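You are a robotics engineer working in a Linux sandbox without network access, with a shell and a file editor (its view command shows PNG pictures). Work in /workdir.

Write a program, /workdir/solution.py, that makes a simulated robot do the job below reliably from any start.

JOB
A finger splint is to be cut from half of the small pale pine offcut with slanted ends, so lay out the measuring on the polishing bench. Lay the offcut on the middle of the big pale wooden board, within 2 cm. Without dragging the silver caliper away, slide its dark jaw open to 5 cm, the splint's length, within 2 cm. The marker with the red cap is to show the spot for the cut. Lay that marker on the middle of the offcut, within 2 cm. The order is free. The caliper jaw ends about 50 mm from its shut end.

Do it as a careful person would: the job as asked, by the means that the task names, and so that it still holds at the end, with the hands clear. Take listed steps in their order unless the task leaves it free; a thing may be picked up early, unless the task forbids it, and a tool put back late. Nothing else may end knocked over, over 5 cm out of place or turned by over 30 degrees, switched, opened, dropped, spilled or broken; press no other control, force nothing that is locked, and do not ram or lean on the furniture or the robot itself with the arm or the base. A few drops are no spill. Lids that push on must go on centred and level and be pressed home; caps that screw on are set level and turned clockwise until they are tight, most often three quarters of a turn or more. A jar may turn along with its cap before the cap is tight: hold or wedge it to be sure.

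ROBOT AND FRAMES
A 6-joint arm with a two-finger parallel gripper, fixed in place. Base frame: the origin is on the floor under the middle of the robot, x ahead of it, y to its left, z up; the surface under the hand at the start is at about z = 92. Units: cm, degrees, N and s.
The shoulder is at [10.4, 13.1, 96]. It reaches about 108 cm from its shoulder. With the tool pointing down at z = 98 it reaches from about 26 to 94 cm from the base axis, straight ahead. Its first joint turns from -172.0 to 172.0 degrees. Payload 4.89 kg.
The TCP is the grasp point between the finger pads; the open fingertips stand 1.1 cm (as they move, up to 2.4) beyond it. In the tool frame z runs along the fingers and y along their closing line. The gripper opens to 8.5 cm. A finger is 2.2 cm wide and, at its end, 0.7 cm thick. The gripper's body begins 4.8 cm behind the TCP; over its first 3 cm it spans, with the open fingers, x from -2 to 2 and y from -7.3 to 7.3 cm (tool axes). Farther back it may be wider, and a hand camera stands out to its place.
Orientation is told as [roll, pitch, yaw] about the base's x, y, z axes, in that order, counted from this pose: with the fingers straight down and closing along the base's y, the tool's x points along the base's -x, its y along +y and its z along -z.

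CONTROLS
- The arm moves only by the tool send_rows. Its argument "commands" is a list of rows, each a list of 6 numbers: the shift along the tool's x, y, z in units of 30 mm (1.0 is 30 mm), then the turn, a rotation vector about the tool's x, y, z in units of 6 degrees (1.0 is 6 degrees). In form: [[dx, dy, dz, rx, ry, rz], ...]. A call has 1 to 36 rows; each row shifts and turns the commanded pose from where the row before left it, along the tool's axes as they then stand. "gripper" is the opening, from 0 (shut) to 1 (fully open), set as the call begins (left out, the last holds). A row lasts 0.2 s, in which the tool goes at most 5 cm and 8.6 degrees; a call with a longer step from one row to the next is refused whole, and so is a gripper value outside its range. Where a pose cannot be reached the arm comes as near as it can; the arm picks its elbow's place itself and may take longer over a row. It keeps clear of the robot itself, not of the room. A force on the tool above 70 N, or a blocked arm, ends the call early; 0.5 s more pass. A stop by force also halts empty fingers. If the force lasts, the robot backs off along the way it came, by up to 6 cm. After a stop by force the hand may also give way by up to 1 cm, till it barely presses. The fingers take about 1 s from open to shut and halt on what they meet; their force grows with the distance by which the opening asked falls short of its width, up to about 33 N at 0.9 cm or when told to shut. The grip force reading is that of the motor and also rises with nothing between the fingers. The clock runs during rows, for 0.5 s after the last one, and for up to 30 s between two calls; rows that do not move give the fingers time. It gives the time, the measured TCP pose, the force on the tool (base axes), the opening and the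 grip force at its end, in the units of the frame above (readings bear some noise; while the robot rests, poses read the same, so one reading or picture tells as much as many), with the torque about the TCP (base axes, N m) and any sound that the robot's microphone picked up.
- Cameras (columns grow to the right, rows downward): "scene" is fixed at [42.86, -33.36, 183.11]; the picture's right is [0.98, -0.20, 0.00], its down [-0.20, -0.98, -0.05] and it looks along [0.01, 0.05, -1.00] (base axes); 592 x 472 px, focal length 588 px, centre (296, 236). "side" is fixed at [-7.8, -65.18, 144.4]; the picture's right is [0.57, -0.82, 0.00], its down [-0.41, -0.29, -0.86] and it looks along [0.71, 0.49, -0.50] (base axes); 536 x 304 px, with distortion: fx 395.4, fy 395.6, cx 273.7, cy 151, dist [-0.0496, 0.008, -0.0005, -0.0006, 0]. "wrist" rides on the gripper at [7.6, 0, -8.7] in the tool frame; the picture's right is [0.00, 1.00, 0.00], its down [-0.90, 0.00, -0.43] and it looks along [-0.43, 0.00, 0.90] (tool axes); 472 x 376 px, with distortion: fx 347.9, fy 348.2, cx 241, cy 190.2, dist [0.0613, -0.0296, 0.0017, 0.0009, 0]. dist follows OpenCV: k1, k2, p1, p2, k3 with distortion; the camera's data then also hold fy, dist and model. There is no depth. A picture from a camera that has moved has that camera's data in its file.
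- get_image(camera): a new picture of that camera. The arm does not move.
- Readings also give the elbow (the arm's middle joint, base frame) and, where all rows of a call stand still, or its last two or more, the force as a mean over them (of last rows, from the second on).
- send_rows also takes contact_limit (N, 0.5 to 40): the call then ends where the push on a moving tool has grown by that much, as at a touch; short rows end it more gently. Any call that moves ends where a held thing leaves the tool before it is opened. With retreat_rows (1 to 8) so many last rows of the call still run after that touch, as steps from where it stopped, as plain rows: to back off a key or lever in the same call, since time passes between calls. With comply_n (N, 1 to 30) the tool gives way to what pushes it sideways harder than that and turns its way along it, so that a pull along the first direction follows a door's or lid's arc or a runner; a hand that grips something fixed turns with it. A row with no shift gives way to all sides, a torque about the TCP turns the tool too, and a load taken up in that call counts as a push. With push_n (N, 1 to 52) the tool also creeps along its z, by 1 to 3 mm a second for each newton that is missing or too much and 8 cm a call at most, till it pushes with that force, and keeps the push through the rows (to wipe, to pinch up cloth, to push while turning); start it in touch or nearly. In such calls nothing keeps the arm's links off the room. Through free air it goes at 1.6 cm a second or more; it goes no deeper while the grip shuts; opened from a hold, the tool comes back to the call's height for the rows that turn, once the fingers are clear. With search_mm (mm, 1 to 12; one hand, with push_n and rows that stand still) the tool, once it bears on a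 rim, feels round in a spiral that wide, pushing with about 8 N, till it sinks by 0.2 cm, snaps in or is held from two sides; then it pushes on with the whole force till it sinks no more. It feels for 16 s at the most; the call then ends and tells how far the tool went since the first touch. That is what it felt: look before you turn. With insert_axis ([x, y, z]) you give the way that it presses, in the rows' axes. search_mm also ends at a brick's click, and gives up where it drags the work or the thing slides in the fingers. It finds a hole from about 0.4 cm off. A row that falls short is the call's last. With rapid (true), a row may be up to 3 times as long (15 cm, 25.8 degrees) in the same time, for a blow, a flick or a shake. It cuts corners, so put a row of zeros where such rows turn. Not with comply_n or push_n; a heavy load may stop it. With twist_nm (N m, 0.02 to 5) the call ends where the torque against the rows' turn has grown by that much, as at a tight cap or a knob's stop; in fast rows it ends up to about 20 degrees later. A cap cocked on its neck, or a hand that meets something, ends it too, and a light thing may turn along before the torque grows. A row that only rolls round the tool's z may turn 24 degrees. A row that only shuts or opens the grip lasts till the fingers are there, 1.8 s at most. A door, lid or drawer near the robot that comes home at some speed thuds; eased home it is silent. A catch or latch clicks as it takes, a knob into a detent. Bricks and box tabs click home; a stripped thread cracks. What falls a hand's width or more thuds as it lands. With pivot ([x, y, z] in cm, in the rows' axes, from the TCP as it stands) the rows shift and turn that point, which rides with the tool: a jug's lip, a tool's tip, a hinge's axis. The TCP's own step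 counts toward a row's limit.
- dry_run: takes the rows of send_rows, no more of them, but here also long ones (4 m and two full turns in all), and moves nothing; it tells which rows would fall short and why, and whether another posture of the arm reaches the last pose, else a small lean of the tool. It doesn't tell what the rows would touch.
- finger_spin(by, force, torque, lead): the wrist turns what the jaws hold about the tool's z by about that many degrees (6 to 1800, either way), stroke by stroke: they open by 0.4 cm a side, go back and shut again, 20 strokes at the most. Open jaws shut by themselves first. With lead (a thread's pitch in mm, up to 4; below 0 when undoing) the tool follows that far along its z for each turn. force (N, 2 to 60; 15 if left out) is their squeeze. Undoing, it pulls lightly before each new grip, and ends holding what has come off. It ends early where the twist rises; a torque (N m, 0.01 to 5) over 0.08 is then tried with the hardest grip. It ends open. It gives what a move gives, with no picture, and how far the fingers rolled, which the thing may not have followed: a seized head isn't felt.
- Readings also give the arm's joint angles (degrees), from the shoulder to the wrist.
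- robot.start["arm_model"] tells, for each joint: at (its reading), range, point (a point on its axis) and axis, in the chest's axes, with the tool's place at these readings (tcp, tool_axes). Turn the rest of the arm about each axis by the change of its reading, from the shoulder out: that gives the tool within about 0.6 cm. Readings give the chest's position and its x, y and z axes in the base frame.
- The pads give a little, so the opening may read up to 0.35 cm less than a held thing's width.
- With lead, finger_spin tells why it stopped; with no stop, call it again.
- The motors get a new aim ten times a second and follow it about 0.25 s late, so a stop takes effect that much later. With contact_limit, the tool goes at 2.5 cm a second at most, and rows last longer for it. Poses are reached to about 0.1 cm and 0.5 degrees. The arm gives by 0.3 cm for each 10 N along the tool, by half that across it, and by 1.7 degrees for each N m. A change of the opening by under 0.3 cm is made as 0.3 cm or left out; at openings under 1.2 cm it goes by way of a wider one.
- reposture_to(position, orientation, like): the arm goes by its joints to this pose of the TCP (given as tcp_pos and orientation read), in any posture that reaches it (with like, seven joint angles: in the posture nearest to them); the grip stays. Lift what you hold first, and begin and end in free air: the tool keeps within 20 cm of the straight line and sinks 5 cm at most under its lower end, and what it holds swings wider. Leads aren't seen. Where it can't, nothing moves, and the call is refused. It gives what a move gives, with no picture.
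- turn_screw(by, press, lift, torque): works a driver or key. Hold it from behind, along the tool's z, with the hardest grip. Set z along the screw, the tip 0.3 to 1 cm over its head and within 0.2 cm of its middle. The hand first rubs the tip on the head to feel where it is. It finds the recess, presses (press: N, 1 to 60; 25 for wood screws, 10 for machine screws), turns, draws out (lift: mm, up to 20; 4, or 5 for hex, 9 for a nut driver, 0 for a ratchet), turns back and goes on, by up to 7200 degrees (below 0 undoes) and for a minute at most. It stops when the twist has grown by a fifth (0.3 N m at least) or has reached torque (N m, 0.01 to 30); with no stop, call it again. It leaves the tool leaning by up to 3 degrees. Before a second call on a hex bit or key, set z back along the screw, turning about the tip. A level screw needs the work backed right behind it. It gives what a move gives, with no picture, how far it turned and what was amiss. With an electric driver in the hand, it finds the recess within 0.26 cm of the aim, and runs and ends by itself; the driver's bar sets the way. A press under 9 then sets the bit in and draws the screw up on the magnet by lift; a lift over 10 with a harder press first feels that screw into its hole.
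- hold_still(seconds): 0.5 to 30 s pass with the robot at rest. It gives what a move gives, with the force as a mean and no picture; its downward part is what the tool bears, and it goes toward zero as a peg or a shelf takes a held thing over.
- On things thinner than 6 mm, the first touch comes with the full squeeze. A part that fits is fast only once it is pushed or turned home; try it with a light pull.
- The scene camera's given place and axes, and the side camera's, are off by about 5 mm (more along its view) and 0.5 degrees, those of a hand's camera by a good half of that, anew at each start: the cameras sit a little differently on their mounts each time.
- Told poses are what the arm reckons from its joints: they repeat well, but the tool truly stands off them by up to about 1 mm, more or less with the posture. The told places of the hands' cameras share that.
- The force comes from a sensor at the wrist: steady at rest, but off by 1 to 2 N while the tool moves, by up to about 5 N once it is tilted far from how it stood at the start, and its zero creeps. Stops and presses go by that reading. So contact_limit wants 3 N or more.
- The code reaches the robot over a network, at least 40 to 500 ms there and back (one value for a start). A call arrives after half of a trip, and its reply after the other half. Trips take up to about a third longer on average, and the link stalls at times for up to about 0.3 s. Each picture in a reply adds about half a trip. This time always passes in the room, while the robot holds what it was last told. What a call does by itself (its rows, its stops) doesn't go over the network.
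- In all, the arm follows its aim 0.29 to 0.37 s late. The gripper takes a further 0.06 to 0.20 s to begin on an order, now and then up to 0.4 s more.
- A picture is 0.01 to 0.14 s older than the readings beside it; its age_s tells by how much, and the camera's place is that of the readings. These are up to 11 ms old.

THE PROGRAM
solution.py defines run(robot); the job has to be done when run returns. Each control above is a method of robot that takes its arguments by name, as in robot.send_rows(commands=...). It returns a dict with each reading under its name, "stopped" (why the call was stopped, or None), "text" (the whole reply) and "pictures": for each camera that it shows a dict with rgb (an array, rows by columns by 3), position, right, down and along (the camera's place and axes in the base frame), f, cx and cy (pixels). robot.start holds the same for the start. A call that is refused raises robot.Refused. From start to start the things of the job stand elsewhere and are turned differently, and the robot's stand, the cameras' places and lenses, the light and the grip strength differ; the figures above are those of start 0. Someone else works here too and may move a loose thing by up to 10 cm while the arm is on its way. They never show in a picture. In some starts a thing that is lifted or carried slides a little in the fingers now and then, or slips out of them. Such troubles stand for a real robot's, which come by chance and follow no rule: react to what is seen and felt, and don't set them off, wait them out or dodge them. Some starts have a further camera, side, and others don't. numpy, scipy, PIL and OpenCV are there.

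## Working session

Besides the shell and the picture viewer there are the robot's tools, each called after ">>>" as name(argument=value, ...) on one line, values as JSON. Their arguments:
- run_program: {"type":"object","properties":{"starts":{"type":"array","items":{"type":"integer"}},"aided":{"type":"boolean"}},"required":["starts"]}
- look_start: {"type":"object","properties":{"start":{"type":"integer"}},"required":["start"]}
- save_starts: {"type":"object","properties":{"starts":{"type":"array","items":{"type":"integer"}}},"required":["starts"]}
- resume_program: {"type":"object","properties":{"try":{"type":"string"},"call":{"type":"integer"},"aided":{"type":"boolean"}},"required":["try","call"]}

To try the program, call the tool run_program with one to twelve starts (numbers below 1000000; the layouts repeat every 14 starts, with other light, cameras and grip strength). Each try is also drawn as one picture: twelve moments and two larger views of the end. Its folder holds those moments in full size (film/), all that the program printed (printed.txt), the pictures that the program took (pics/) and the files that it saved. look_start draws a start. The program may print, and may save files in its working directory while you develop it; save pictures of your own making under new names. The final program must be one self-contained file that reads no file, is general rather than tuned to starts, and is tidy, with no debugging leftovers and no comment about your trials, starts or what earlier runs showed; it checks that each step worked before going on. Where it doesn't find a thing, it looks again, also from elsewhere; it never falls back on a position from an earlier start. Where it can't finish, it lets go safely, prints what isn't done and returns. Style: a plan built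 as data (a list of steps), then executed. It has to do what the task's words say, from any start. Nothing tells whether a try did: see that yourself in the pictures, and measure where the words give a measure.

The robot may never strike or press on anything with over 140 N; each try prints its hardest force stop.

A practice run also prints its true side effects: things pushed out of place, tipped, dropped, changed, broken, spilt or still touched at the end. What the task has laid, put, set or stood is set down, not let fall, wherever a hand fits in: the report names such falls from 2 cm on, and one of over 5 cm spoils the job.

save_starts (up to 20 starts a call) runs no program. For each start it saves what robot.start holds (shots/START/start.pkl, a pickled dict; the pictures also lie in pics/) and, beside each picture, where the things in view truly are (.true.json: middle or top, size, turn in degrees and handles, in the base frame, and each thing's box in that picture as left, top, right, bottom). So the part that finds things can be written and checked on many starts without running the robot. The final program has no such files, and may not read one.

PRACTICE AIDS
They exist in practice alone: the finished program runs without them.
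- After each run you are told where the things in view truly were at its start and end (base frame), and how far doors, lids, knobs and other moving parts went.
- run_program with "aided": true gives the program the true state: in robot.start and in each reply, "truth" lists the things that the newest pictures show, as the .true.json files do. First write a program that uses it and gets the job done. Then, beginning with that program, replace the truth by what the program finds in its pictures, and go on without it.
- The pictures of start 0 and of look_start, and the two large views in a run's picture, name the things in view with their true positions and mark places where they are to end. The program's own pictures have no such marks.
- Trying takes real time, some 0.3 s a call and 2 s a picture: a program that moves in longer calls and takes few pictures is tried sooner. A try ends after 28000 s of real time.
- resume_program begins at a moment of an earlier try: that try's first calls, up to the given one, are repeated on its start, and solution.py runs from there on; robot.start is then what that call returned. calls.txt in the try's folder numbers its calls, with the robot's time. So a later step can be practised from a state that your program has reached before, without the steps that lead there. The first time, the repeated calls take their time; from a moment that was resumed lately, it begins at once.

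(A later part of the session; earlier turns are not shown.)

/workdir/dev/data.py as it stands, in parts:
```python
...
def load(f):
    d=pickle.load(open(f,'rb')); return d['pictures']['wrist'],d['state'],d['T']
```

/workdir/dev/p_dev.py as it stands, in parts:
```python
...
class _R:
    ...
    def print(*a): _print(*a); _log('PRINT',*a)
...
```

View /tmp/b.png

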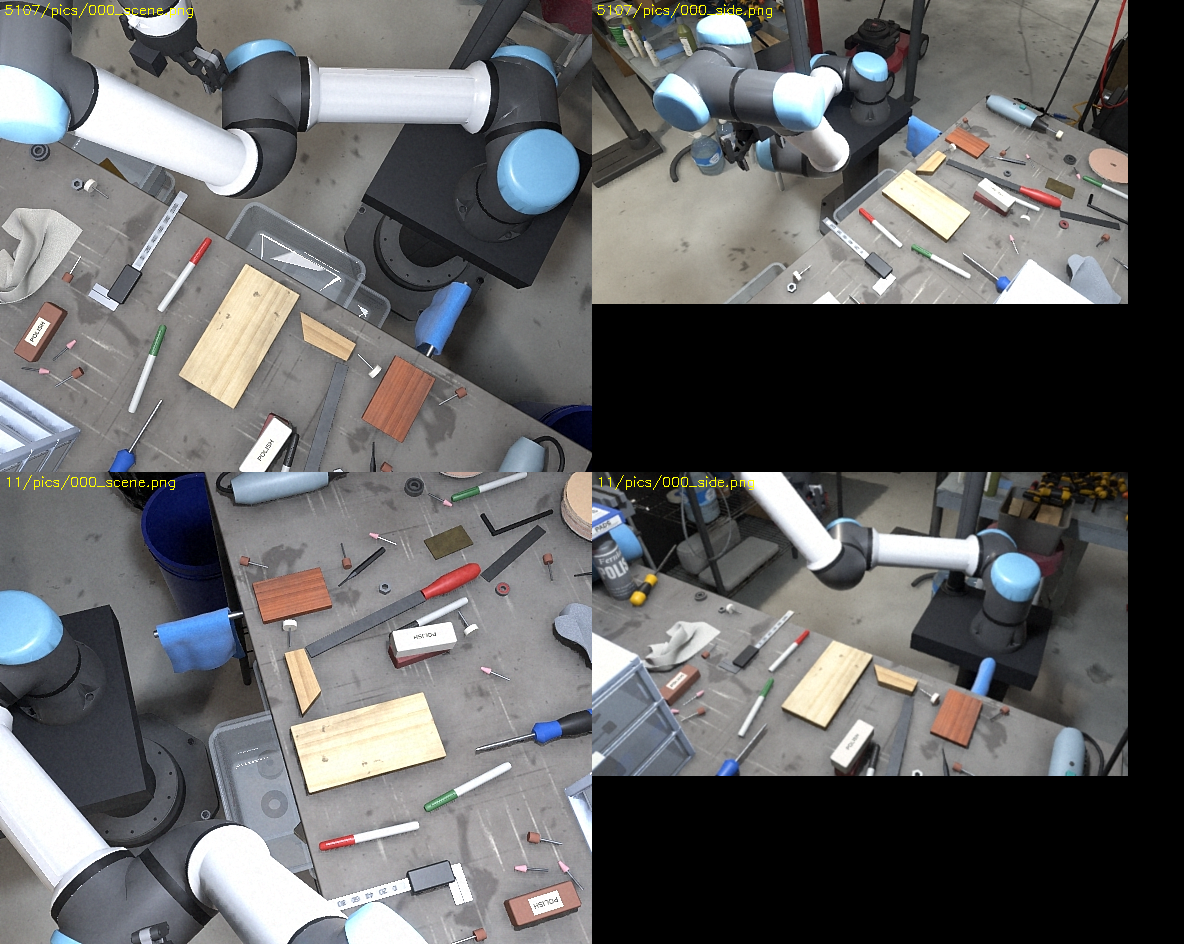

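```bash
cd /workdir; cmp solution.py dev/final_v3.py && echo same; wc -l solution.py; sed -n 1,330p solution.py
```

```text
same
894 solution.py
"""Lay out the measuring for a finger splint on the polishing bench.

The pine offcut goes on the middle of the board, the red-capped marker across
the middle of the offcut, and the caliper's jaw is slid open to 5 cm.

Things are found by fitting their outlines to the pictures: roughly with the
scene camera, then closely with the wrist camera. Lengths are in cm, angles in
degrees, forces in N; heights are counted from the bench top.
"""
from dataclasses import dataclass, replace
from itertools import product

import cv2
import numpy as np
from scipy.spatial.transform import Rotation

BENCH_Z = 92.0
BASE_AXIS = np.array([6.0, 0.0])
REACH = (28.0, 85.0)
TOOL_DOWN = np.diag([-1.0, 1.0, -1.0])
FULL_OPENING = 8.5

CLEAR_HEIGHT = 13.0
LAST_LOOK_HEIGHT = 7.0
FINGER_PLAY = 1.4
# Azimuth and radius of the places to search from: drawn in, which clears the
# scene camera's view, or out over the bench for the wrist camera.
SURVEY_SPOTS = ((-40.0, 36.0), (-45.0, 56.0), (-20.0, 52.0), (-15.0, 36.0), (-65.0, 36.0))
SURVEY_HEIGHT = 28.0

SPLINT_LENGTH = 5.0
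JAW_TRAVEL = 13.0
JAW_TOLERANCE = 0.6
LAY_TOLERANCE = 1.2
ATTEMPTS = 6
ROUNDS = 3

# What each carried thing may lie on, from the bottom up.
SUPPORTS = {"offcut": ("board",), "marker": ("board", "offcut")}


# ---------------------------------------------------------------- geometry

def heading(yaw):
    return np.array([np.cos(np.radians(yaw)), np.sin(np.radians(yaw))])


def rotation(yaw):
    return np.column_stack([heading(yaw), heading(yaw + 90)])


def wrap(angle, period=360.0):
    return (angle + period / 2) % period - period / 2


def ramp(value, low, high):
    return np.clip((value - low) / (high - low), 0.0, 1.0)


def box(x0, x1, y0, y1):
    return [(x0, y0), (x1, y0), (x1, y1), (x0, y1)]


def fingertip(opening):
    """How far the fingertips stand beyond the TCP at this opening."""
    return np.sqrt(5.715 ** 2 - (opening / 2 - 0.49) ** 2) - 3.25


@dataclass(frozen=True)
class Sighting:
    """Where a thing lies.

    `base` is the height of its underside, `nearer` how much nearer than that
    it seems by its size, and `opening` a caliper's gap.
    """
    shape: "Shape"
    x: float
    y: float
    yaw: float
    base: float = 0.0
    score: float = 0.0
    in_view: float = 0.0
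    nearer: float = 0.0
    opening: float = 0.0

    @property
    def xy(self):
        return np.array([self.x, self.y])

    @property
    def top(self):
        return self.base + self.shape.height

    def to_base(self, points):
        return self.xy + np.asarray(points, float) @ rotation(self.yaw).T

    def lies_like(self, other, distance):
        return (other is not None and np.linalg.norm(self.xy - other.xy) < distance
                and abs(wrap(self.yaw - other.yaw, 180)) < 15)

    def covers(self, x, y, margin=0.0):
        """Whether these places lie within the thing's bounding rectangle."""
        c, s = heading(self.yaw)
        dx, dy = x - self.x, y - self.y
        return ((np.abs(dx * c + dy * s) < self.shape.length / 2 + margin)
                & (np.abs(dy * c - dx * s) < self.shape.width / 2 + margin))


# ------------------------------------------------------------------ shapes

class Shape:
    """A thing's look, as groups of probes in its own frame (x along its length).

    Outline probes ask for a sharp edge of the right direction, or for a warmer
    colour inside than outside; colour probes ask for a colour. The search
    starts where the colour `seed` shows, which lies `seed_x` from the middle.
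    """

    def __init__(self, length, width, height, seed, seed_x=0.0):
        self.length, self.width, self.height = length, width, height
        self.seed, self.seed_x = seed, seed_x
        self.groups = []

    def outline(self, corners, low, top, weight, sides, cue="edge"):
        """Edges of an upright prism; its corners run anticlockwise."""
        corners = np.array(corners, float)
        probes = []
        for side in sides:
            a, b = corners[side], corners[(side + 1) % len(corners)]
            count = max(3, int(np.linalg.norm(b - a) / 0.45))
            normal = np.degrees(np.arctan2(a[0] - b[0], b[1] - a[1]))
            probes += [(*(a + (b - a) * t), top, low, normal)
                       for t in (np.arange(count) + 0.7) / (count + 0.4)]
        self.groups.append((cue, np.array(probes, np.float32), weight))
        return self

    def colour(self, name, xs, ys, z, weight):
        probes = [(x, y, z) for x in xs for y in ys]
        self.groups.append((name, np.array(probes, np.float32), weight))
        return self


def board_shape():
    shape = Shape(20.0, 10.0, 1.8, "wood")
    for side in range(4):
        shape.outline(box(-10, 10, -5, 5), 0.0, 1.8, 1.0, sides=(side,))
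    return (shape
            .colour("wood", np.linspace(-9, 9, 8), (-4, -1.5, 1.5, 4), 1.8, 2.0)
            .colour("bare", np.linspace(-9, 9, 8), (-6.2, 6.2), 0.9, 0.7)
            .colour("bare", (-11.2, 11.2), (-4, -1.5, 1.5, 4), 0.9, 0.7))


def offcut_shape(face):
    """The offcut with one face up (1) or the other (-1); +x is its point."""
    corners = [(-5.0, -1.8), (5.0, -1.8), (2.2, 1.8), (-5.0, 1.2)]
    corners = [(x, y * face) for x, y in corners][::face]
    shape = Shape(10.0, 3.6, 1.9, "wood")
    for side in range(4):
        shape.outline(corners, 0.0, 1.9, 1.0, sides=(side,))
        shape.outline(corners, 0.0, 1.9, 0.7, sides=(side,), cue="warmer")
    return shape.colour("wood", (-4.3, -3, -1.5, 1.5, 2.4), (-0.8, 0, 0.8), 1.9, 1.8)


def marker_shape():
    """The marker; +x is its cap."""
    return (Shape(13.8, 1.3, 1.4, "red", seed_x=4.4)
            .outline(box(2.0, 6.4, -0.65, 0.65), 0.7, 0.7, 1.0, sides=(0, 2))
            .outline(box(2.0, 6.9, -0.4, 0.4), 1.2, 1.2, 0.4, sides=(3,))
            .outline(box(-6.5, 2.0, -0.58, 0.58), 0.66, 0.66, 0.8, sides=(0,))
            .outline(box(-6.5, 2.0, -0.58, 0.58), 0.66, 0.66, 0.8, sides=(2,))
            .outline(box(-6.9, 6.9, -0.3, 0.3), 0.6, 1.0, 0.5, sides=(1, 3))
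            .colour("red", np.linspace(2.4, 6.5, 6), (-0.35, 0.35), 0.9, 2.0)
            .colour("not red", np.linspace(2.4, 6.5, 5), (-1.3, 1.3), 0.7, 1.0)
            .colour("not red", (1.3, 7.6), (-0.3, 0.3), 0.9, 0.6)
            .colour("white", np.linspace(-6.3, 1.5, 9), (0,), 1.0, 1.2))


def slider_shape():
    """The caliper's dark slider with its blade and some beam; it opens to +x."""
    return (Shape(6.0, 3.0, 1.7, "dark", seed_x=2.8)
            .outline(box(-2.8, 2.8, -1.48, 1.48), 0.3, 1.4, 1.4, sides=(0, 2))
            .outline(box(-2.95, 2.95, -0.8, 0.8), 0.4, 1.5, 1.0, sides=(1, 3))
            .outline(box(3.4, 9.5, -0.78, 0.78), 0.3, 0.4, 1.8, sides=(0, 2))
            .outline(box(-3.25, -2.08, 1.9, 4.25), 0.3, 0.4, 1.0, sides=(1, 2, 3))
            .colour("dark", (-2.7, -1, 1, 2.7), (-1.25, 0, 1.25), 1.6, 1.0)
            .colour("grey", (-2, 0, 2, 4.5, 7), (-0.5, 0.5), 1.0, 1.0))


def fixed_jaw_shape():
    """The caliper's fixed jaw, in the frame of the slider when that is shut."""
    return (Shape(1.2, 5.0, 0.4, "grey")
            .outline(box(-4.47, -3.3, -0.7, 4.2), 0.3, 0.4, 2.0, sides=(3,))
            .outline(box(-4.47, -3.3, -0.78, 4.25), 0.3, 0.4, 0.7, sides=(0, 2))
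            .outline(box(-4.47, -3.3, 1.6, 4.2), 0.3, 0.4, 1.0, sides=(1,)))


@dataclass(frozen=True)
class Kind:
    """How a thing is looked at and held."""
    shapes: tuple
    likely_score: float         # a fit from afar that is worth a close look
    sure_score: float           # a fit from close by that is taken for the thing
    hand_turn: float            # the hand's yaw less the thing's
    view_height: float
    grip_width: float = 0.0
    grip_heights: tuple = ()    # best and highest TCP over the thing's underside


KINDS = {
    "board": Kind((board_shape(),), 0.62, 0.64, 90.0, 16.0),
    "offcut": Kind((offcut_shape(1), offcut_shape(-1)), 0.66, 0.66, 0.0, 14.0, 3.4, (2.8, 3.5)),
    "marker": Kind((marker_shape(),), 0.66, 0.66, 180.0, 14.0, 1.25, (2.6, 2.85)),
    "caliper": Kind((slider_shape(),), 0.65, 0.72, 90.0, 16.0, 6.0, (2.6, 2.9)),
}
FIXED_JAW = fixed_jaw_shape()


# ------------------------------------------------------------------ vision

def project(picture, points):
    """Pixel places of base-frame points, and whether the picture holds them."""
    axes = np.array([picture[key] for key in ("right", "down", "along")])
    local = (points - np.asarray(picture["position"])) @ axes.T
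    depth = np.maximum(local[..., 2], 0.1)
    x, y = local[..., 0] / depth, local[..., 1] / depth
    k1, k2, p1, p2, k3 = picture.get("dist", np.zeros(5))
    r2 = np.minimum(x * x + y * y, 1.5)
    gain = 1 + r2 * (k1 + r2 * (k2 + r2 * k3))
    u = x * gain + 2 * p1 * x * y + p2 * (r2 + 2 * x * x)
    v = y * gain + 2 * p2 * x * y + p1 * (r2 + 2 * y * y)
    u = u * picture["f"] + picture["cx"] - 0.5
    v = v * picture.get("fy", picture["f"]) + picture["cy"] - 0.5
    rows, columns = picture["rgb"].shape[:2]
    inside = (u > 1) & (u < columns - 2) & (v > 1) & (v < rows - 2)
    return u.astype(np.float32), v.astype(np.float32), inside


def hand_mask(picture, tcp, axes, opening):
    """The pixels of a wrist picture that the fingers take up."""
    mask = np.zeros(picture["rgb"].shape[:2], np.uint8)
    tip, half = fingertip(opening), opening / 2
    parts = [((-1.25, 1.25), (half - 0.1, half + 0.9), (tip - 4.2, tip + 0.1)),
             ((-1.1, 1.1), (half, half + 1.5), (tip - 4.2, tip - 1.2)),
             ((-1.5, 1.5), (half + 0.3, half + 4.2), (tip - 7.0, tip - 4.0))]
    for side in (-1, 1):
        for xs, ys, zs in parts:
            corners = np.array([(x, side * y, z) for x in xs for y in ys for z in zs])
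            u, v, _ = project(picture, tcp + corners @ axes.T)
            hull = cv2.convexHull(np.stack([u, v], axis=1).astype(np.int32))
            cv2.fillConvexPoly(mask, hull, 1)
    return mask


class TopView:
    """A picture redrawn as seen from above, with its edge and colour maps."""

    LEVEL = 1.5
    DIRECTIONS = 18
    UNSEEN = 0.4
    FINE_GRIDS = ((0.16, 1.2, 0.5), (0.16, 0.6, 0.4), (0.08, 0.6, 0.3),
                  (0.08, 0.3, 0.2), (0.04, 0.2, 0.1))

    def __init__(self, picture, centre, half, step, hidden=None):
        self.step = step
        self.origin = np.asarray(centre, float) - half
        self.eye = np.asarray(picture["position"]) - [0, 0, BENCH_Z]
        ticks = np.arange(int(2 * half / step)) * step
        self.x, self.y = np.meshgrid(self.origin[0] + ticks, self.origin[1] + ticks)
        grid = np.dstack([self.x, self.y, np.full_like(self.x, BENCH_Z + self.LEVEL)])
        u, v, seen = project(picture, grid)
        if hidden is not None:
            seen &= cv2.remap(hidden, u, v, cv2.INTER_NEAREST) == 0
        seen[[0, -1], :] = seen[:, [0, -1]] = False
        self.seen = cv2.erode(seen.astype(np.uint8), np.ones((3, 3))) > 0
        rgb = cv2.GaussianBlur(picture["rgb"].astype(np.float32), (0, 0), 0.6)
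        self.rgb = cv2.remap(rgb, u, v, cv2.INTER_LINEAR, borderMode=cv2.BORDER_REPLICATE)
        self.maps = self._colour_maps()
        self.sharp, self.wide = self._edge_maps()

    def _square(self, size):
        side = 2 * int(round(size / self.step / 2)) + 1
        return np.ones((side, side), np.uint8)

    def _colour_maps(self):
        red, green, blue = np.moveaxis(np.log(self.rgb + 8), 2, 0)
        redness, yellowness = red - green, green - blue
        plain = (self.seen & (np.hypot(redness, yellowness) < 0.16)
                 & (green > np.log(50)) & (green < np.log(215)))
        if plain.sum() > 500:
            redness = redness - np.median(redness[plain])
            yellowness = yellowness - np.median(yellowness[plain])
        burnt = ramp(self.rgb[..., :2].min(axis=2), 225, 240) * ramp(yellowness, -0.06, -0.02)
        wood = ramp(yellowness, 0.05, 0.11) * ramp(redness - yellowness, 0.14, 0.04)
        wood = np.maximum(wood * ramp(redness, -0.16, -0.08), burnt)
        red_cap = ramp(redness - np.abs(yellowness), 0.15, 0.4)
        white = cv2.morphologyEx(blue, cv2.MORPH_TOPHAT, self._square(2.2))
        dark = cv2.morphologyEx(green, cv2.MORPH_BLACKHAT, self._square(4.6))
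        grey = ramp(np.maximum(redness, yellowness), 0.12, 0.04)
        # A glossy dark thing may show dark only in a thin line round its rim.
        dark = cv2.dilate(ramp(dark, 0.05, 0.35) * grey, self._square(0.4))
        return {"wood": wood, "bare": 1 - wood, "red": red_cap, "not red": 1 - red_cap,
                "white": ramp(white, 0.04, 0.2) * grey, "grey": grey, "dark": dark,
                "warmth": cv2.GaussianBlur(red - blue, (0, 0), 0.12 / self.step)}

    def _edge_maps(self):
        """Edge strength by direction; soft shadow borders do not count."""
        logs = np.log(self.rgb + 20)
        channels = np.dstack([logs.mean(axis=2), logs[..., 0] - logs[..., 1],
                              logs[..., 1] - logs[..., 2]])
        tensors = []
        for blur in (0.8, 3.0):
            smooth = cv2.GaussianBlur(channels, (0, 0), blur)
            gx = cv2.Sobel(smooth, cv2.CV_32F, 1, 0, scale=0.4)
            gy = cv2.Sobel(smooth, cv2.CV_32F, 0, 1, scale=0.4)
            tensors.append([(a * b).sum(axis=2) for a, b in ((gx, gx), (gx, gy), (gy, gy))])

        def slope(tensor, angle):
            c, s = heading(angle).astype(np.float32)
            xx, xy, yy = tensor
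            return np.sqrt(np.maximum(c * c * xx + 2 * c * s * xy + s * s * yy, 0))

        sharp, wide = [], []
        for angle in np.arange(self.DIRECTIONS) * 180 / self.DIRECTIONS:
            rise = (slope(tensors[0], angle) - slope(tensors[1], angle)
                    - slope(tensors[0], angle + 90))
            rise = np.maximum(rise, 0) * self.seen
            peak = cv2.dilate(rise, np.ones((3, 3), np.uint8))
            sharp.append(rise / (peak + 0.035))
            wide.append(cv2.dilate(sharp[-1], self._square(0.55)))
        return np.array(sharp), np.array(wide)
```

```bash
cd /workdir; sed -n 330,894p solution.py
```

```text
        return np.array(sharp), np.array(wide)

    def _cells(self, x, y, z):
        """Flat indices of the cells in which these points show."""
        scale = (self.eye[2] - self.LEVEL) / (self.eye[2] - z)
        size = len(self.seen)
        column = (self.eye[0] + (x - self.eye[0]) * scale - self.origin[0]) / self.step
        row = (self.eye[1] + (y - self.eye[1]) * scale - self.origin[1]) / self.step
        return (np.clip(row + 0.5, 0, size - 1).astype(np.int32) * size
                + np.clip(column + 0.5, 0, size - 1).astype(np.int32))

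    def _probe_outline(self, cue, x, y, normal, heights, rough):
        """What shows along an outline: its foot where it faces the camera, else its top."""
        nx, ny = np.cos(normal), np.sin(normal)
        z = np.where((self.eye[0] - x) * nx + (self.eye[1] - y) * ny > 0, *heights)
        cells = self._cells(x, y, z)
        if cue == "edge":
            layer = np.rint(normal / np.pi * self.DIRECTIONS).astype(int) % self.DIRECTIONS
            edges = self.wide if rough else self.sharp
            return cells, edges.ravel()[layer * self.seen.size + cells]
        warmth = self.maps["warmth"].ravel()
        inside, outside = (warmth[self._cells(x + nx * away, y + ny * away, z)]
                           for away in (-0.55, 0.55))
        return cells, ramp(inside - outside, 0.02, 0.09)

    def rate(self, shape, poses, rough=False):
        """Score (0 to 1) and share in view of poses given as x, y, yaw, zoom, base.

        The score is a geometric mean, so every group of probes has to be met.
        """
        x, y, yaw, zoom, base = (poses[:, [i]].astype(np.float32) for i in range(5))
        c, s = zoom * np.cos(np.radians(yaw)), zoom * np.sin(np.radians(yaw))
        log_score = in_view = total = 0.0
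        for name, probes, weight in shape.groups:
            probes = probes[1::3] if rough and len(probes) > 12 else probes
            px, py, pz = probes.T[:3]
            px, py = x + c * px - s * py, y + s * px + c * py
            if name in self.maps:
                cells = self._cells(px, py, base + pz)
                values = self.maps[name].ravel()[cells]
            else:
                cells, values = self._probe_outline(name, px, py, np.radians(probes[:, 4] + yaw),
                                                    (base + probes[:, 3], base + pz), rough)
            seen = self.seen.ravel()[cells]
            met = np.where(seen, values, self.UNSEEN).mean(axis=1)
            log_score = log_score + weight * np.log(0.05 + 0.95 * met)
            in_view = in_view + weight * seen.mean(axis=1)
            total += weight
        return np.exp(log_score / total), in_view / total

    def _climb(self, shape, pose, base_at, shift, turn, nearer=0.0, rough=False):
        """The best pose on a small grid; the zoom takes up the camera's error in range."""
        ticks = np.arange(-2, 3)
        offsets = np.array(list(product(ticks, ticks, ticks, (-1, 0, 1) if nearer else (0,))))
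        poses = pose[:4] + offsets * [shift, shift, turn, nearer / self.eye[2]]
        poses = np.column_stack([poses, base_at(poses)])
        score, in_view = self.rate(shape, poses, rough)
        best = np.argmax(score - 1e-5 * np.abs(offsets).sum(axis=1))
        return score[best], in_view[best], poses[best]

    def refine(self, shape, pose, base_at):
        for shift in (0.3, 0.17):
            pose = self._climb(shape, pose, base_at, shift, 1.2, 0.9, rough=True)[2]
        for grid in self.FINE_GRIDS:
            score, in_view, pose = self._climb(shape, pose, base_at, *grid)
        x, y, yaw, zoom, base = pose
        nearer = (self.eye[2] - base - shape.height) * (1 - 1 / zoom)
        return Sighting(shape, x, y, wrap(yaw), base, score, in_view, nearer)

    def _rough_fits(self, shape, base_at, allowed, yaws):
        """Up to 30 promising poses that differ from one another."""
        stride = max(1, int(round(0.42 / self.step)))
        seeds = cv2.dilate(self.maps[shape.seed].astype(np.float32), self._square(0.8))
        seeds = ((seeds > 0.5) & self.seen)[::stride, ::stride]
        seed_x, seed_y = self.x[::stride, ::stride][seeds], self.y[::stride, ::stride][seeds]
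        ranked = []
        for yaw in yaws:
            dx, dy = heading(yaw) * shape.seed_x
            poses = np.column_stack(np.broadcast_arrays(seed_x - dx, seed_y - dy, yaw, 1.0))
            poses = poses[allowed(poses[:, 0], poses[:, 1])]
            if len(poses):
                score = self.rate(shape, np.column_stack([poses, base_at(poses)]), rough=True)[0]
                ranked += [(score[i], *poses[i]) for i in np.argsort(-score)[:30]]
        ranked = np.array(sorted(ranked, reverse=True)).reshape(-1, 5)[:, 1:]
        fits = []
        while len(ranked) and len(fits) < 30:
            fits.append(ranked[0])
            apart = np.abs(ranked - ranked[0])
            ranked = ranked[(apart[:, :2].max(axis=1) > 0.6) | (np.abs(wrap(apart[:, 2])) > 7)]
        return fits

    def find(self, shapes, base_at, allowed, yaws=np.arange(0, 360, 5.0)):
        """The best fit of any of the shapes with its middle where allowed."""
        fits = [(self._climb(shape, pose, base_at, 0.2, 2.0), shape) for shape in shapes
                for pose in self._rough_fits(shape, base_at, allowed, yaws)]
        fits.sort(key=lambda fit: -fit[0][0])
        fits = [self.refine(shape, climbed[2], base_at) for climbed, shape in fits[:6]]
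        return max(fits, key=lambda fit: fit.score, default=None)

    def jaw_opening(self, slider):
        """How far the slider stands from the caliper's fixed jaw; None if that does not show."""
        openings = np.arange(-0.3, JAW_TRAVEL + 0.3, 0.04)
        poses = np.array([(*slider.to_base((-gap, 0)), slider.yaw, 1.0, slider.base)
                          for gap in openings])
        score, in_view = self.rate(FIXED_JAW, poses)
        best = np.argmax(score * (in_view > 0.8))
        return openings[best] if in_view[best] > 0.8 and score[best] > 0.35 else None




# --------------------------------------------------------------------- arm

class Trouble(Exception):
    """Something did not go as meant; the step may be tried again."""


class DeadEnd(Trouble):
    """A trouble that another try would not mend."""


def tool_axes(orientation):
    return Rotation.from_euler("xyz", orientation, degrees=True).as_matrix() @ TOOL_DOWN


def within_reach(x, y):
    radius = np.hypot(x - BASE_AXIS[0], y - BASE_AXIS[1])
    return (radius > REACH[0]) & (radius < REACH[1]) & (x > REACH[0])


class Arm:
    """Straight moves of the hand, with the fingers pointing down."""

    def __init__(self, robot):
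        self.robot, self.state = robot, robot.start

    @property
    def xy(self):
        return np.array(self.state["tcp_pos"][:2])

    @property
    def height(self):
        return self.state["tcp_pos"][2] - BENCH_Z

    @property
    def opening(self):
        return self.state["width"]

    @property
    def yaw(self):
        """The hand's yaw, counted on past half a turn as far as the wrist is wound."""
        joints = self.state["joint angles"]
        wound = joints[0] - joints[-1]
        return wound + wrap(self.state["orientation"][2] - wound)

    @staticmethod
    def easy_yaw(xy, yaw, most=140.0):
        """This yaw, or the opposite one where it would wind the wrist by over `most`."""
        dx, dy = xy - BASE_AXIS
        neutral = np.degrees(np.arctan2(dy, dx)) - 15
        turn = wrap(yaw - neutral)
        return neutral + (turn if abs(turn) < most else wrap(turn, 180))

    def move(self, xy=None, height=None, yaw=None, opening=None, step=3.5, **limits):
        """Go there in rows of `step` cm; tells whether the move was stopped early."""
        start = np.array([*self.state["tcp_pos"], *self.state["orientation"][:2], self.yaw])
        goal = np.array([*(self.xy if xy is None else xy),
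                         BENCH_Z + (self.height if height is None else height),
                         0.0, 0.0, self.yaw if yaw is None else yaw])
        count = max(np.linalg.norm((goal - start)[:3]) / step, np.abs(goal - start)[3:].max() / 8)
        poses = np.linspace(start, goal, min(int(count) + 1, 35) + 1)
        rows = []
        for here, there in zip(poses, [*poses[1:], goal]):
            axes = tool_axes(here[3:])
            turn = Rotation.from_matrix(axes.T @ tool_axes(there[3:])).as_rotvec(degrees=True)
            rows.append(np.concatenate([axes.T @ (there - here)[:3] / 3, turn / 6]).tolist())
        if opening is not None:
            limits["gripper"] = min(opening / FULL_OPENING, 1.0)
        self.state = self.robot.send_rows(commands=rows, **limits)
        return bool(self.state["stopped"])

    def set_opening(self, opening):
        self.state = self.robot.send_rows(commands=[[0.0] * 6],
                                          gripper=min(opening / FULL_OPENING, 1.0))

    def travel(self, xy, height, yaw):
        """Bring the empty hand there over everything on the bench, and open it."""
        if self.height < CLEAR_HEIGHT - 0.5:
            self.move(height=CLEAR_HEIGHT)
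        stopped = self.move(xy, height, yaw, opening=FULL_OPENING)
        if stopped or np.linalg.norm(self.xy - xy) > 1.0:
            raise Trouble("the hand did not get to where it was sent")

    def elbow_is_up(self):
        return self.state["elbow"][2] > self.state["chest position"][2] + 15

    def unfold(self):
        """Take up the elbow-up posture, from which the bench can be reached."""
        if not self.elbow_is_up():
            self.state = self.robot.reposture_to(
                position=list(self.state["tcp_pos"]), orientation=[0.0, 0.0, 0.0],
                like=[-45.0, 5.0, 0.0, 90.0, 90.0, 90.0, -45.0])


# ----------------------------------------------------------------- looking

class Eyes:
    """Finds the things and keeps the latest sighting of each."""

    def __init__(self, robot, arm):
        self.robot, self.arm = robot, arm
        self.known, self.first_seen = {}, {}
        self.seen_closely = {}              # the arm's readings at each thing's last close look
        self.camera_error = np.zeros(3)     # along and across the hand's heading, and up
        self.calibrated = False
        view = self.scene_view(robot.start["pictures"]["scene"])
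        for name in KINDS:
            thing = self.sight(view, name, within_reach)
            if thing and thing.score >= KINDS[name].likely_score:
                self.known[name] = thing

    def scene_view(self, picture=None):
        picture = picture or self.robot.get_image(camera="scene")["pictures"]["scene"]
        eye, along = np.asarray(picture["position"]), np.asarray(picture["along"])
        return TopView(picture, (eye + along * (BENCH_Z - eye[2]) / along[2])[:2], 48, 0.16)

    def wrist_view(self, half=21.0, step=0.08, ahead=0.0):
        picture = self.robot.get_image(camera="wrist")["pictures"]["wrist"]
        state = self.arm.state
        error = np.append(rotation(self.arm.yaw) @ self.camera_error[:2], self.camera_error[2])
        picture = {**picture, "position": picture["position"] - error}
        hidden = hand_mask(picture, np.array(state["tcp_pos"]),
                           tool_axes(state["orientation"]), state["width"])
        return TopView(picture, self.arm.xy + heading(self.arm.yaw) * ahead, half, step, hidden)

    def level_under(self, name, x, y):
        """The height of what a thing with its middle here would lie on."""
        level = np.zeros(np.shape(x))
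        for support in SUPPORTS.get(name, ()):
            if support in self.known:
                under = self.known[support]
                level = np.where(under.covers(x, y), under.top, level)
        return level

    def sight(self, view, name, allowed):
        return view.find(KINDS[name].shapes,
                         lambda poses: self.level_under(name, poses[:, 0], poses[:, 1]), allowed)

    def glance(self, name, radius):
        """The thing near the hand in a new wrist picture; None if it is not there.

        A weaker fit will do for a thing that is partly hidden, or that lies
        just where an earlier close look showed it.
        """
        view = self.wrist_view()
        x0, y0 = self.arm.xy
        thing = self.sight(view, name, lambda x, y: np.hypot(x - x0, y - y0) < radius)
        if thing is None:
            return None
        needed = KINDS[name].sure_score - 0.3 * (1 - thing.in_view)
        if name in self.seen_closely and thing.lies_like(self.known.get(name), 0.8):
            needed -= 0.07
        if thing.score < needed:
            return None
        return replace(thing, opening=view.jaw_opening(thing)) if name == "caliper" else thing

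    def hand_yaw(self, name, thing):
        """Things seen along their length have a better end; across, either way will do."""
        turn = KINDS[name].hand_turn
        return self.arm.easy_yaw(thing.xy, thing.yaw + turn, 90.0 if turn == 90.0 else 140.0)

    def look_closely(self, name, guess, extra_height):
        """Hover over a guess and follow the thing till it lies under the hand."""
        for _ in range(4):
            self.arm.travel(guess.xy, guess.base + KINDS[name].view_height + extra_height,
                            self.hand_yaw(name, guess))
            thing = self.glance(name, 13.0)
            if thing is None or not within_reach(thing.x, thing.y):
                return None
            if thing.lies_like(guess, 2.0) and thing.in_view > 0.85 and thing.opening is not None:
                return thing
            guess = thing
        return None

    def guesses(self, name):
        """Where the thing may be: as last seen, then as seen from other places."""
        if name in self.known:
            yield self.known[name]
        for azimuth, radius in SURVEY_SPOTS:
            self.arm.travel(BASE_AXIS + heading(azimuth) * radius, SURVEY_HEIGHT, azimuth)
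            views = self.scene_view(), self.wrist_view(36.0, 0.12, ahead=16.0)
            fits = filter(None, (self.sight(view, name, within_reach) for view in views))
            for fit in sorted(fits, key=lambda fit: -fit.score):
                if fit.score >= KINDS[name].likely_score:
                    yield fit

    def locate(self, name):
        """Find the thing afresh; the hand ends hovering over it."""
        if self.seen_closely.get(name) is self.arm.state:
            return self.known[name]
        for guess in self.guesses(name):
            for extra_height in (0.0, 7.0):
                thing = self.look_closely(name, guess, extra_height)
                if thing:
                    self.known[name], self.seen_closely[name] = thing, self.arm.state
                    self.first_seen.setdefault(name, thing)
                    return thing
        self.known.pop(name, None)
        raise DeadEnd(f"the {name} is not to be seen")

    def calibrate(self, large, small):
        """Measure how far the wrist camera sits off its told place.

        The size at which a large thing shows tells the height; two views of a
        small one, a quarter turn apart, tell the rest.
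        """
        arm = self.arm
        self.camera_error[2] += self.locate(large).nearer
        first, first_yaw = self.locate(small), arm.yaw
        arm.travel(arm.xy, arm.height, arm.easy_yaw(arm.xy, first_yaw + 90, most=90.0))
        second = self.glance(small, 3.0)
        if not first.lies_like(second, 2.0):
            raise Trouble(f"two views of the {small} do not agree")
        self.camera_error[:2] = np.linalg.solve(rotation(first_yaw) - rotation(arm.yaw),
                                                first.xy - second.xy)
        self.calibrated = True

    def in_hand(self, expected):
        """Where the held thing is, which may have slid; as expected if it does not show."""
        def between_fingers(x, y):
            dx, dy = heading(expected.yaw)
            sideways = (y - expected.y) * dx - (x - expected.x) * dy
            return expected.covers(x, y, 1.0) & (np.abs(sideways) < 1.2)

        held = self.wrist_view().find(
            [expected.shape], lambda poses: np.full(len(poses), expected.base),
            between_fingers, expected.yaw + np.arange(-15, 16, 5.0))
        return held if held and held.score > 0.66 and held.in_view > 0.6 else expected


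# ---------------------------------------------------------------- handling

class Worker:
    """Takes hold of things, carries them and sets them down."""

    def __init__(self, robot):
        self.arm = Arm(robot)
        self.eyes = Eyes(robot, self.arm)
        self.holding = None

    def take_hold(self, name):
        """Grip the thing that was just located by its middle."""
        arm, kind, thing = self.arm, KINDS[name], self.eyes.known[name]
        yaw, opening = self.eyes.hand_yaw(name, thing), kind.grip_width + FINGER_PLAY
        arm.move(thing.xy, thing.base + LAST_LOOK_HEIGHT, yaw, opening)
        arm.set_opening(opening)
        if not thing.lies_like(self.eyes.glance(name, 6.0), 0.7):
            raise Trouble(f"the {name} is no longer where it was")
        best, highest = thing.base + np.array(kind.grip_heights)
        touched = arm.move(thing.xy, best, yaw, step=0.4, contact_limit=4.0)
        if arm.height > highest:
            arm.move(height=thing.base + LAST_LOOK_HEIGHT)
            if name in SUPPORTS and thing.lies_like(self.eyes.glance(name, 6.0), 0.7):
                self.make_room(name)
            raise Trouble(f"a finger met something beside the {name}")
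        if touched:
            arm.move(height=arm.height + 0.15)
        self.holding = name
        arm.set_opening(0.0)
        self.check_grip()

    def roomier_side(self, name):
        """The way across a thing that leads off a known neighbour, else back to its first place."""
        thing = self.eyes.known[name]
        across = heading(thing.yaw + 90)
        finger_lane = thing.shape.width / 2 + np.arange(0.7, 2.5, 0.8)
        beside = np.array(list(product((-1.2, 1.2), finger_lane)))
        for other, side in product(self.eyes.known.values(), (1, -1)):
            if (other is not thing and other.top > thing.base + 0.5
                    and other.covers(*thing.to_base(beside * side).T).any()):
                return -side * across
        return np.copysign(1.0, across @ (self.eyes.first_seen[name].xy - thing.xy)) * across

    def make_room(self, name):
        """Draw a hemmed-in thing a little sideways under the shut fingertips."""
        arm, thing, away = self.arm, self.eyes.known[name], self.roomier_side(name)
        yaw = arm.easy_yaw(thing.xy, thing.yaw + 90, most=90.0)
        arm.travel(thing.xy + 0.5 * away, CLEAR_HEIGHT, yaw)
        arm.set_opening(0.0)
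        arm.move(height=thing.base + LAST_LOOK_HEIGHT)
        if arm.move(height=thing.top + fingertip(0.0) - 0.6, step=0.4, contact_limit=3.0):
            arm.move(arm.xy + 2.0 * away, step=0.2, push_n=3.0)

    def check_grip(self):
        name = self.holding
        if abs(self.arm.opening - KINDS[name].grip_width) > 0.45:
            raise Trouble(f"the {name} is not between the fingers")

    def shift(self, *goal, **options):
        """Move with the held thing, and make sure that it came along."""
        stopped = self.arm.move(*goal, **options)
        if stopped:
            self.arm.set_opening(0.0)
        self.check_grip()
        return stopped

    def carry(self, name, xy, yaw, level):
        """Lay the thing that was just located with its middle at xy, on that level."""
        arm, known = self.arm, self.eyes.known
        thing = known[name]
        self.take_hold(name)
        hang, facing = arm.height - thing.base, thing.yaw - arm.yaw
        over = max(level, thing.base, *(known[n].top for n in SUPPORTS[name] if n in known)) + 0.8
        hand_yaw = arm.easy_yaw(xy, arm.yaw + wrap(yaw - thing.yaw, 180))

        def under_hand(base):
            return replace(thing, x=arm.xy[0], y=arm.xy[1], yaw=arm.yaw + facing, base=base)

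        try:
            self.shift(height=over + hang, step=1.0)
            if np.linalg.norm(self.eyes.in_hand(under_hand(over)).xy - arm.xy) > 2.0:
                raise Trouble(f"the {name} hangs off its middle")
            if self.shift(xy, over + hang, hand_yaw, step=1.5):
                raise Trouble(f"the {name} was stopped on its way")
            miss = xy - self.eyes.in_hand(under_hand(over)).xy
            if np.linalg.norm(miss) > 1.0:
                self.shift(arm.xy + miss, over + hang, hand_yaw, step=1.0)
            if not self.shift(height=level + hang - 0.5, step=0.15, contact_limit=3.0):
                raise Trouble(f"nothing was felt under the {name}")
            self.release()
        finally:
            known[name] = under_hand(float(self.eyes.level_under(name, *arm.xy)))

    def release(self):
        self.arm.set_opening(self.arm.opening + FINGER_PLAY)
        self.holding = None
        self.arm.move(height=CLEAR_HEIGHT + 2.0)

    def let_go(self):
        """Put down whatever the hand still holds and get clear of the bench."""
        if self.holding and self.arm.opening > 0.5:
            if self.holding in SUPPORTS:
                self.arm.move(height=fingertip(0.0), step=0.2, contact_limit=3.0)
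            self.release()
        self.holding = None
        if self.arm.height < CLEAR_HEIGHT - 0.5:
            self.arm.move(height=CLEAR_HEIGHT)


# -------------------------------------------------------------------- plan

@dataclass(frozen=True)
class Calibrate:
    """Find the wrist camera's mounting error by looking at two of the things."""
    large: str
    small: str

    def __str__(self):
        return "check the wrist camera's mounting"

    def is_done(self, worker):
        return worker.eyes.calibrated

    def attempt(self, worker):
        worker.eyes.calibrate(self.large, self.small)


@dataclass(frozen=True)
class Lay:
    """Lay a thing on the middle of another, turned as it lies or across that one."""
    thing: str
    on: str
    across: bool = False

    def __str__(self):
        return f"lay the {self.thing} on the middle of the {self.on}"

    def is_done(self, worker):
        target = worker.eyes.locate(self.on)
        thing = worker.eyes.locate(self.thing)
        return np.linalg.norm(thing.xy - target.xy) < LAY_TOLERANCE

    def attempt(self, worker):
        known = worker.eyes.known
        target, thing = known[self.on], known[self.thing]
        # Whatever already lies on the thing has to go back to the bench first.
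        for other, home in worker.eyes.first_seen.items():
            if self.thing in SUPPORTS.get(other, ()) and known.get(other, home).base > 0:
                worker.eyes.locate(other)
                worker.carry(other, home.xy, home.yaw, home.base)
                return
        yaw = target.yaw + 90 if self.across else thing.yaw
        worker.carry(self.thing, target.xy, yaw, target.top)


@dataclass(frozen=True)
class SlideJaw:
    """Slide the caliper's jaw to an opening, pressing its frame onto the bench meanwhile."""
    opening: float

    def __str__(self):
        return f"slide the caliper's jaw open to {self.opening:g} cm"

    def is_done(self, worker):
        return abs(worker.eyes.locate("caliper").opening - self.opening) < JAW_TOLERANCE

    def attempt(self, worker):
        before = worker.eyes.known["caliper"]
        worker.take_hold("caliper")
        stroke = heading(before.yaw) * (self.opening - before.opening)
        worker.shift(worker.arm.xy + stroke, step=0.6, push_n=5.0)
        worker.release()
        x, y = before.xy + stroke
        worker.eyes.known["caliper"] = replace(before, x=x, y=y)
        after = worker.eyes.locate("caliper")
        drag = after.to_base((-after.opening, 0.0)) - before.to_base((-before.opening, 0.0))
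        if np.linalg.norm(drag) > 2.5:
            raise DeadEnd("the whole caliper has moved")


PLAN = [
    Calibrate(large="board", small="offcut"),
    Lay("offcut", on="board"),
    Lay("marker", on="offcut", across=True),
    SlideJaw(SPLINT_LENGTH),
]


def carry_out(step, worker):
    """Work at a step till a look shows it done. Returns the tries it took; None if it failed."""
    for tries in range(ATTEMPTS + 1):
        try:
            if step.is_done(worker):
                return tries
            if tries < ATTEMPTS:
                step.attempt(worker)
        except Trouble as trouble:
            print(f"To {step}: {trouble}.")
            worker.let_go()
            if isinstance(trouble, DeadEnd):
                break
    return None


def run(robot):
    """Go through the plan, and again till a whole round finds nothing left to do."""
    worker = Worker(robot)
    tries = {}
    try:
        worker.arm.unfold()
        for _ in range(ROUNDS):
            for step in PLAN:
                if tries.get(step, 0) is not None:
                    tries[step] = carry_out(step, worker)
            if not any(tries.values()):
                break
    except robot.Refused as refusal:
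        print(f"The robot refused a move: {refusal}")
    finally:
        worker.let_go()
    undone = [step for step in PLAN if tries.get(step) is None]
    for step in undone:
        print(f"Not done: {step}.")
    if not undone:
        print("The measuring is laid out.")
```

```bash
cd /workdir; ls; ls dev; cat dev/e3.py; python3 - <<'E'
import pickle,glob
for s in (11,5107,0):
    for p in glob.glob(f'shots/{s}/start.pkl'):
        d=pickle.load(open(p,'rb'))
        print(s, d['joint angles'], d['tcp_pos'], d['elbow'], d['chest position'], d['chest axes'])
        m=d['arm_model']
        for k,v in m.items():
            if isinstance(v,list) and isinstance(v[0],dict):
                for j in v: print('  ',j)
            else: print('  ',k,v)
E
```

```text
dev
pics
runs
shots
solution.py
start0
summ.py
build.sh
data.py
e1.py
e2.py
e3.py
final_v3.py
geo.py
lib.py
mont.py
p_dev.py
p_head.py
p_head_v2.py
p_motion.py
p_motion_old.py
p_motion_v2.py
p_vision.py
p_vision_old.py
p_vision_v2.py
rep.py
t_751.py
t_all.py
t_brute.py
t_c.py
t_c2.py
t_cal.py
t_f.py
t_grp.py
t_jaw.py
t_prof.py
t_r.py
t_r2.py
t_ref.py
t_sc2.py
t_scene.py
t_wrist.py
t_zoom.py
def fk(start,q):
    m=start['arm_model']; p=np.array(m['tcp']); R=np.array(m['tool_axes']).T
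    for j in reversed(range(7)):
        T=Rot.from_rotvec(np.array(m['axis'][j])*np.radians(q[j]-m['at'][j])).as_matrix()
        c=np.array(m['point'][j]); p=c+T@(p-c); R=T@R
    C=np.array(start['chest axes']).T
    return np.array(start['chest position'])+C@p, Rot.from_matrix(C@R@DOWN).as_euler('xyz',degrees=True)



def run(robot):
    a=Arm(robot)
    a.grip(0)
    def tr(b,s,e,t,w=90,r6=0):
        q=[float(v) for v in (b,s,0,e,s+e+t,w,r6)]
        p,o=fk(robot.start,q)
        try:
            r=robot.reposture_to(position=p.tolist(),orientation=o.tolist(),like=q); a.last=r; print('OK',(b,s,e,t,w),r['joint angles'],r['tcp_pos']); return True
        except robot.Refused as err: print('no',(b,s,e,t,w),p.round()); return False
    tr(119,-65,50,0); tr(145,-60,45,0); tr(145,-50,30,30); tr(145,-45,25,60); tr(145,-45,25,90);tr(145,-35,20,90)

    tr(145,-24,15,90); tr(145,-14,15,90); tr(145,-14,35,90)
    for b in (150,145,140,135,130,125,120,115):
        s=-14 if b>=140 else -14-(140-b)*.6
        if not tr(b,s,35,90): continue
        for t in np.arange(s+2,14,2.):
            if not tr(b,t,35,90):
                p,o=fk(robot.start,[b,12,0,35,47+90,90,0])
                print(robot.dry_run(commands=a.rows(p,o,2))['text'])
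                break
        else:
            print('through',b); break
        tr(b,s-3,35,90)
11 [119.3, -84.4, 0.0, 53.4, -31.0, 90.0, 119.3] [20.02, -52.34, 109.52] [26.09, -37.2, 100.11] [0.02, -0.01, 95.99] [[1.0, -0.0004, 0.0], [0.0004, 1.0, 0.0], [0.0, 0.0, 1.0]]
   at [119.35, -84.43, 0.0, 53.42, -31.04, 89.99, 119.35]
   range [[-170.0, 170.0], [-95.0, 112.0], [0.0, 0.0], [2.0, 164.0], [-66.0, 273.0], [-170.0, 170.0], [-175.0, 175.0]]
   point [[6.0, 0.0, 0.0], [-6.03, -6.76, 0.0], [-6.03, -6.76, 0.0], [26.12, -37.21, 4.13], [36.02, -54.82, 37.72], [24.95, -61.04, 37.72], [20.05, -52.33, 27.72]]
   axis [[0.0, 0.0, 1.0], [-0.8717, -0.4901, 0.0], [0.0, 0.0, 0.0], [-0.8717, -0.4901, 0.0], [0.8717, 0.4901, 0.0], [0.4901, -0.8717, 0.0005], [0.0, -0.0006, -1.0]]
   slides [False, False, False, False, False, False, False]
   tcp [20.05, -52.34, 13.51]
   tool_axes [[-1.0, 0.0, 0.0], [0.0, 1.0, -0.0006], [0.0, -0.0006, -1.0]]
5107 [122.0, -84.6, 0.0, 54.1, -30.6, 90.1, 122.0] [22.31, -51.42, 109.52] [27.8, -36.31, 99.98] [-0.0, 0.01, 95.99] [[1.0, -0.0004, 0.0], [0.0004, 1.0, 0.0], [0.0, 0.0, 1.0]]
   at [121.97, -84.65, 0.0, 54.08, -30.59, 90.07, 122.03]
   range [[-170.0, 170.0], [-95.0, 112.0], [0.0, 0.0], [2.0, 164.0], [-66.0, 273.0], [-170.0, 170.0], [-175.0, 175.0]]
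   point [[6.0, 0.0, 0.0], [-5.71, -7.31, 0.0], [-5.71, -7.31, 0.0], [27.81, -36.27, 3.97], [38.36, -53.18, 37.72], [27.59, -59.9, 37.72], [22.31, -51.41, 27.72]]
   axis [[0.0, 0.0, 1.0], [-0.8483, -0.5295, 0.0], [0.0, 0.0, 0.0], [-0.8483, -0.5295, 0.0], [0.8483, 0.5295, 0.0], [0.5295, -0.8483, 0.0004], [0.0012, 0.0002, -1.0]]
   slides [False, False, False, False, False, False, False]
   tcp [22.33, -51.41, 13.51]
   tool_axes [[-1.0, 0.001, -0.0012], [0.001, 1.0, 0.0003], [0.0012, 0.0002, -1.0]]
0 [-18.7, 3.8, 0.0, 89.5, 93.3, 90.0, -18.7] [59.54, -3.93, 111.92] [8.89, -0.19, 138.4] [-0.0, 0.0, 95.98] [[1.0, 0.0, 0.0], [0.0, 1.0, 0.0], [0.0, 0.0, 1.0]]
   at [-18.66, 3.85, 0.0, 89.47, 93.32, 90.0, -18.65]
   range [[-170.0, 170.0], [-95.0, 112.0], [0.0, 0.0], [2.0, 164.0], [-66.0, 273.0], [-170.0, 170.0], [-175.0, 175.0]]
   point [[6.0, 0.0, 0.0], [10.42, 13.07, 0.0], [10.42, 13.07, 0.0], [8.92, -0.25, 42.4], [46.0, -12.77, 40.14], [50.07, -0.74, 40.14], [59.54, -3.94, 30.14]]
   axis [[0.0, 0.0, 1.0], [0.32, 0.9474, 0.0], [0.0, 0.0, 0.0], [0.32, 0.9474, 0.0], [-0.32, -0.9474, 0.0], [-0.9474, 0.32, -0.0002], [0.0002, 0.0, -1.0]]
   slides [False, False, False, False, False, False, False]
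   tcp [59.54, -3.94, 15.94]
   tool_axes [[-1.0, 0.0002, -0.0002], [0.0002, 1.0, 0.0], [0.0002, 0.0, -1.0]]
```

```bash
cd /workdir; ls runs* tries* 2>/dev/null | head -80
```

```text
runs:
003_start0
004_start11
007_start11
008_start11
009_start11
010_start11
011_start11
012_start11
013_start0
013_start1
013_start2
013_start3
014_start10
014_start12
014_start13
014_start14
014_start15
014_start16
014_start4
014_start5
014_start6
014_start7
014_start8
014_start9
015_start14
016_start14
016_start4
016_start6
016_start9
017_start14
017_start6
018_start17
018_start18
018_start19
018_start20
018_start21
018_start22
018_start23
018_start24
018_start25
018_start26
018_start27
018_start28
019_start17
019_start20
020_start19
020_start28
021_start17
021_start18
021_start4
022_start28
022_start29
022_start30
022_start31
022_start32
022_start33
022_start34
022_start35
022_start36
022_start37
022_start38
022_start39
023_start2000
023_start2001
023_start2002
023_start2003
023_start2004
023_start2005
023_start2006
023_start2007
023_start2008
023_start2009
023_start2010
023_start2011
024_start120553
024_start204816
024_start31337
024_start333901
024_start410278
```

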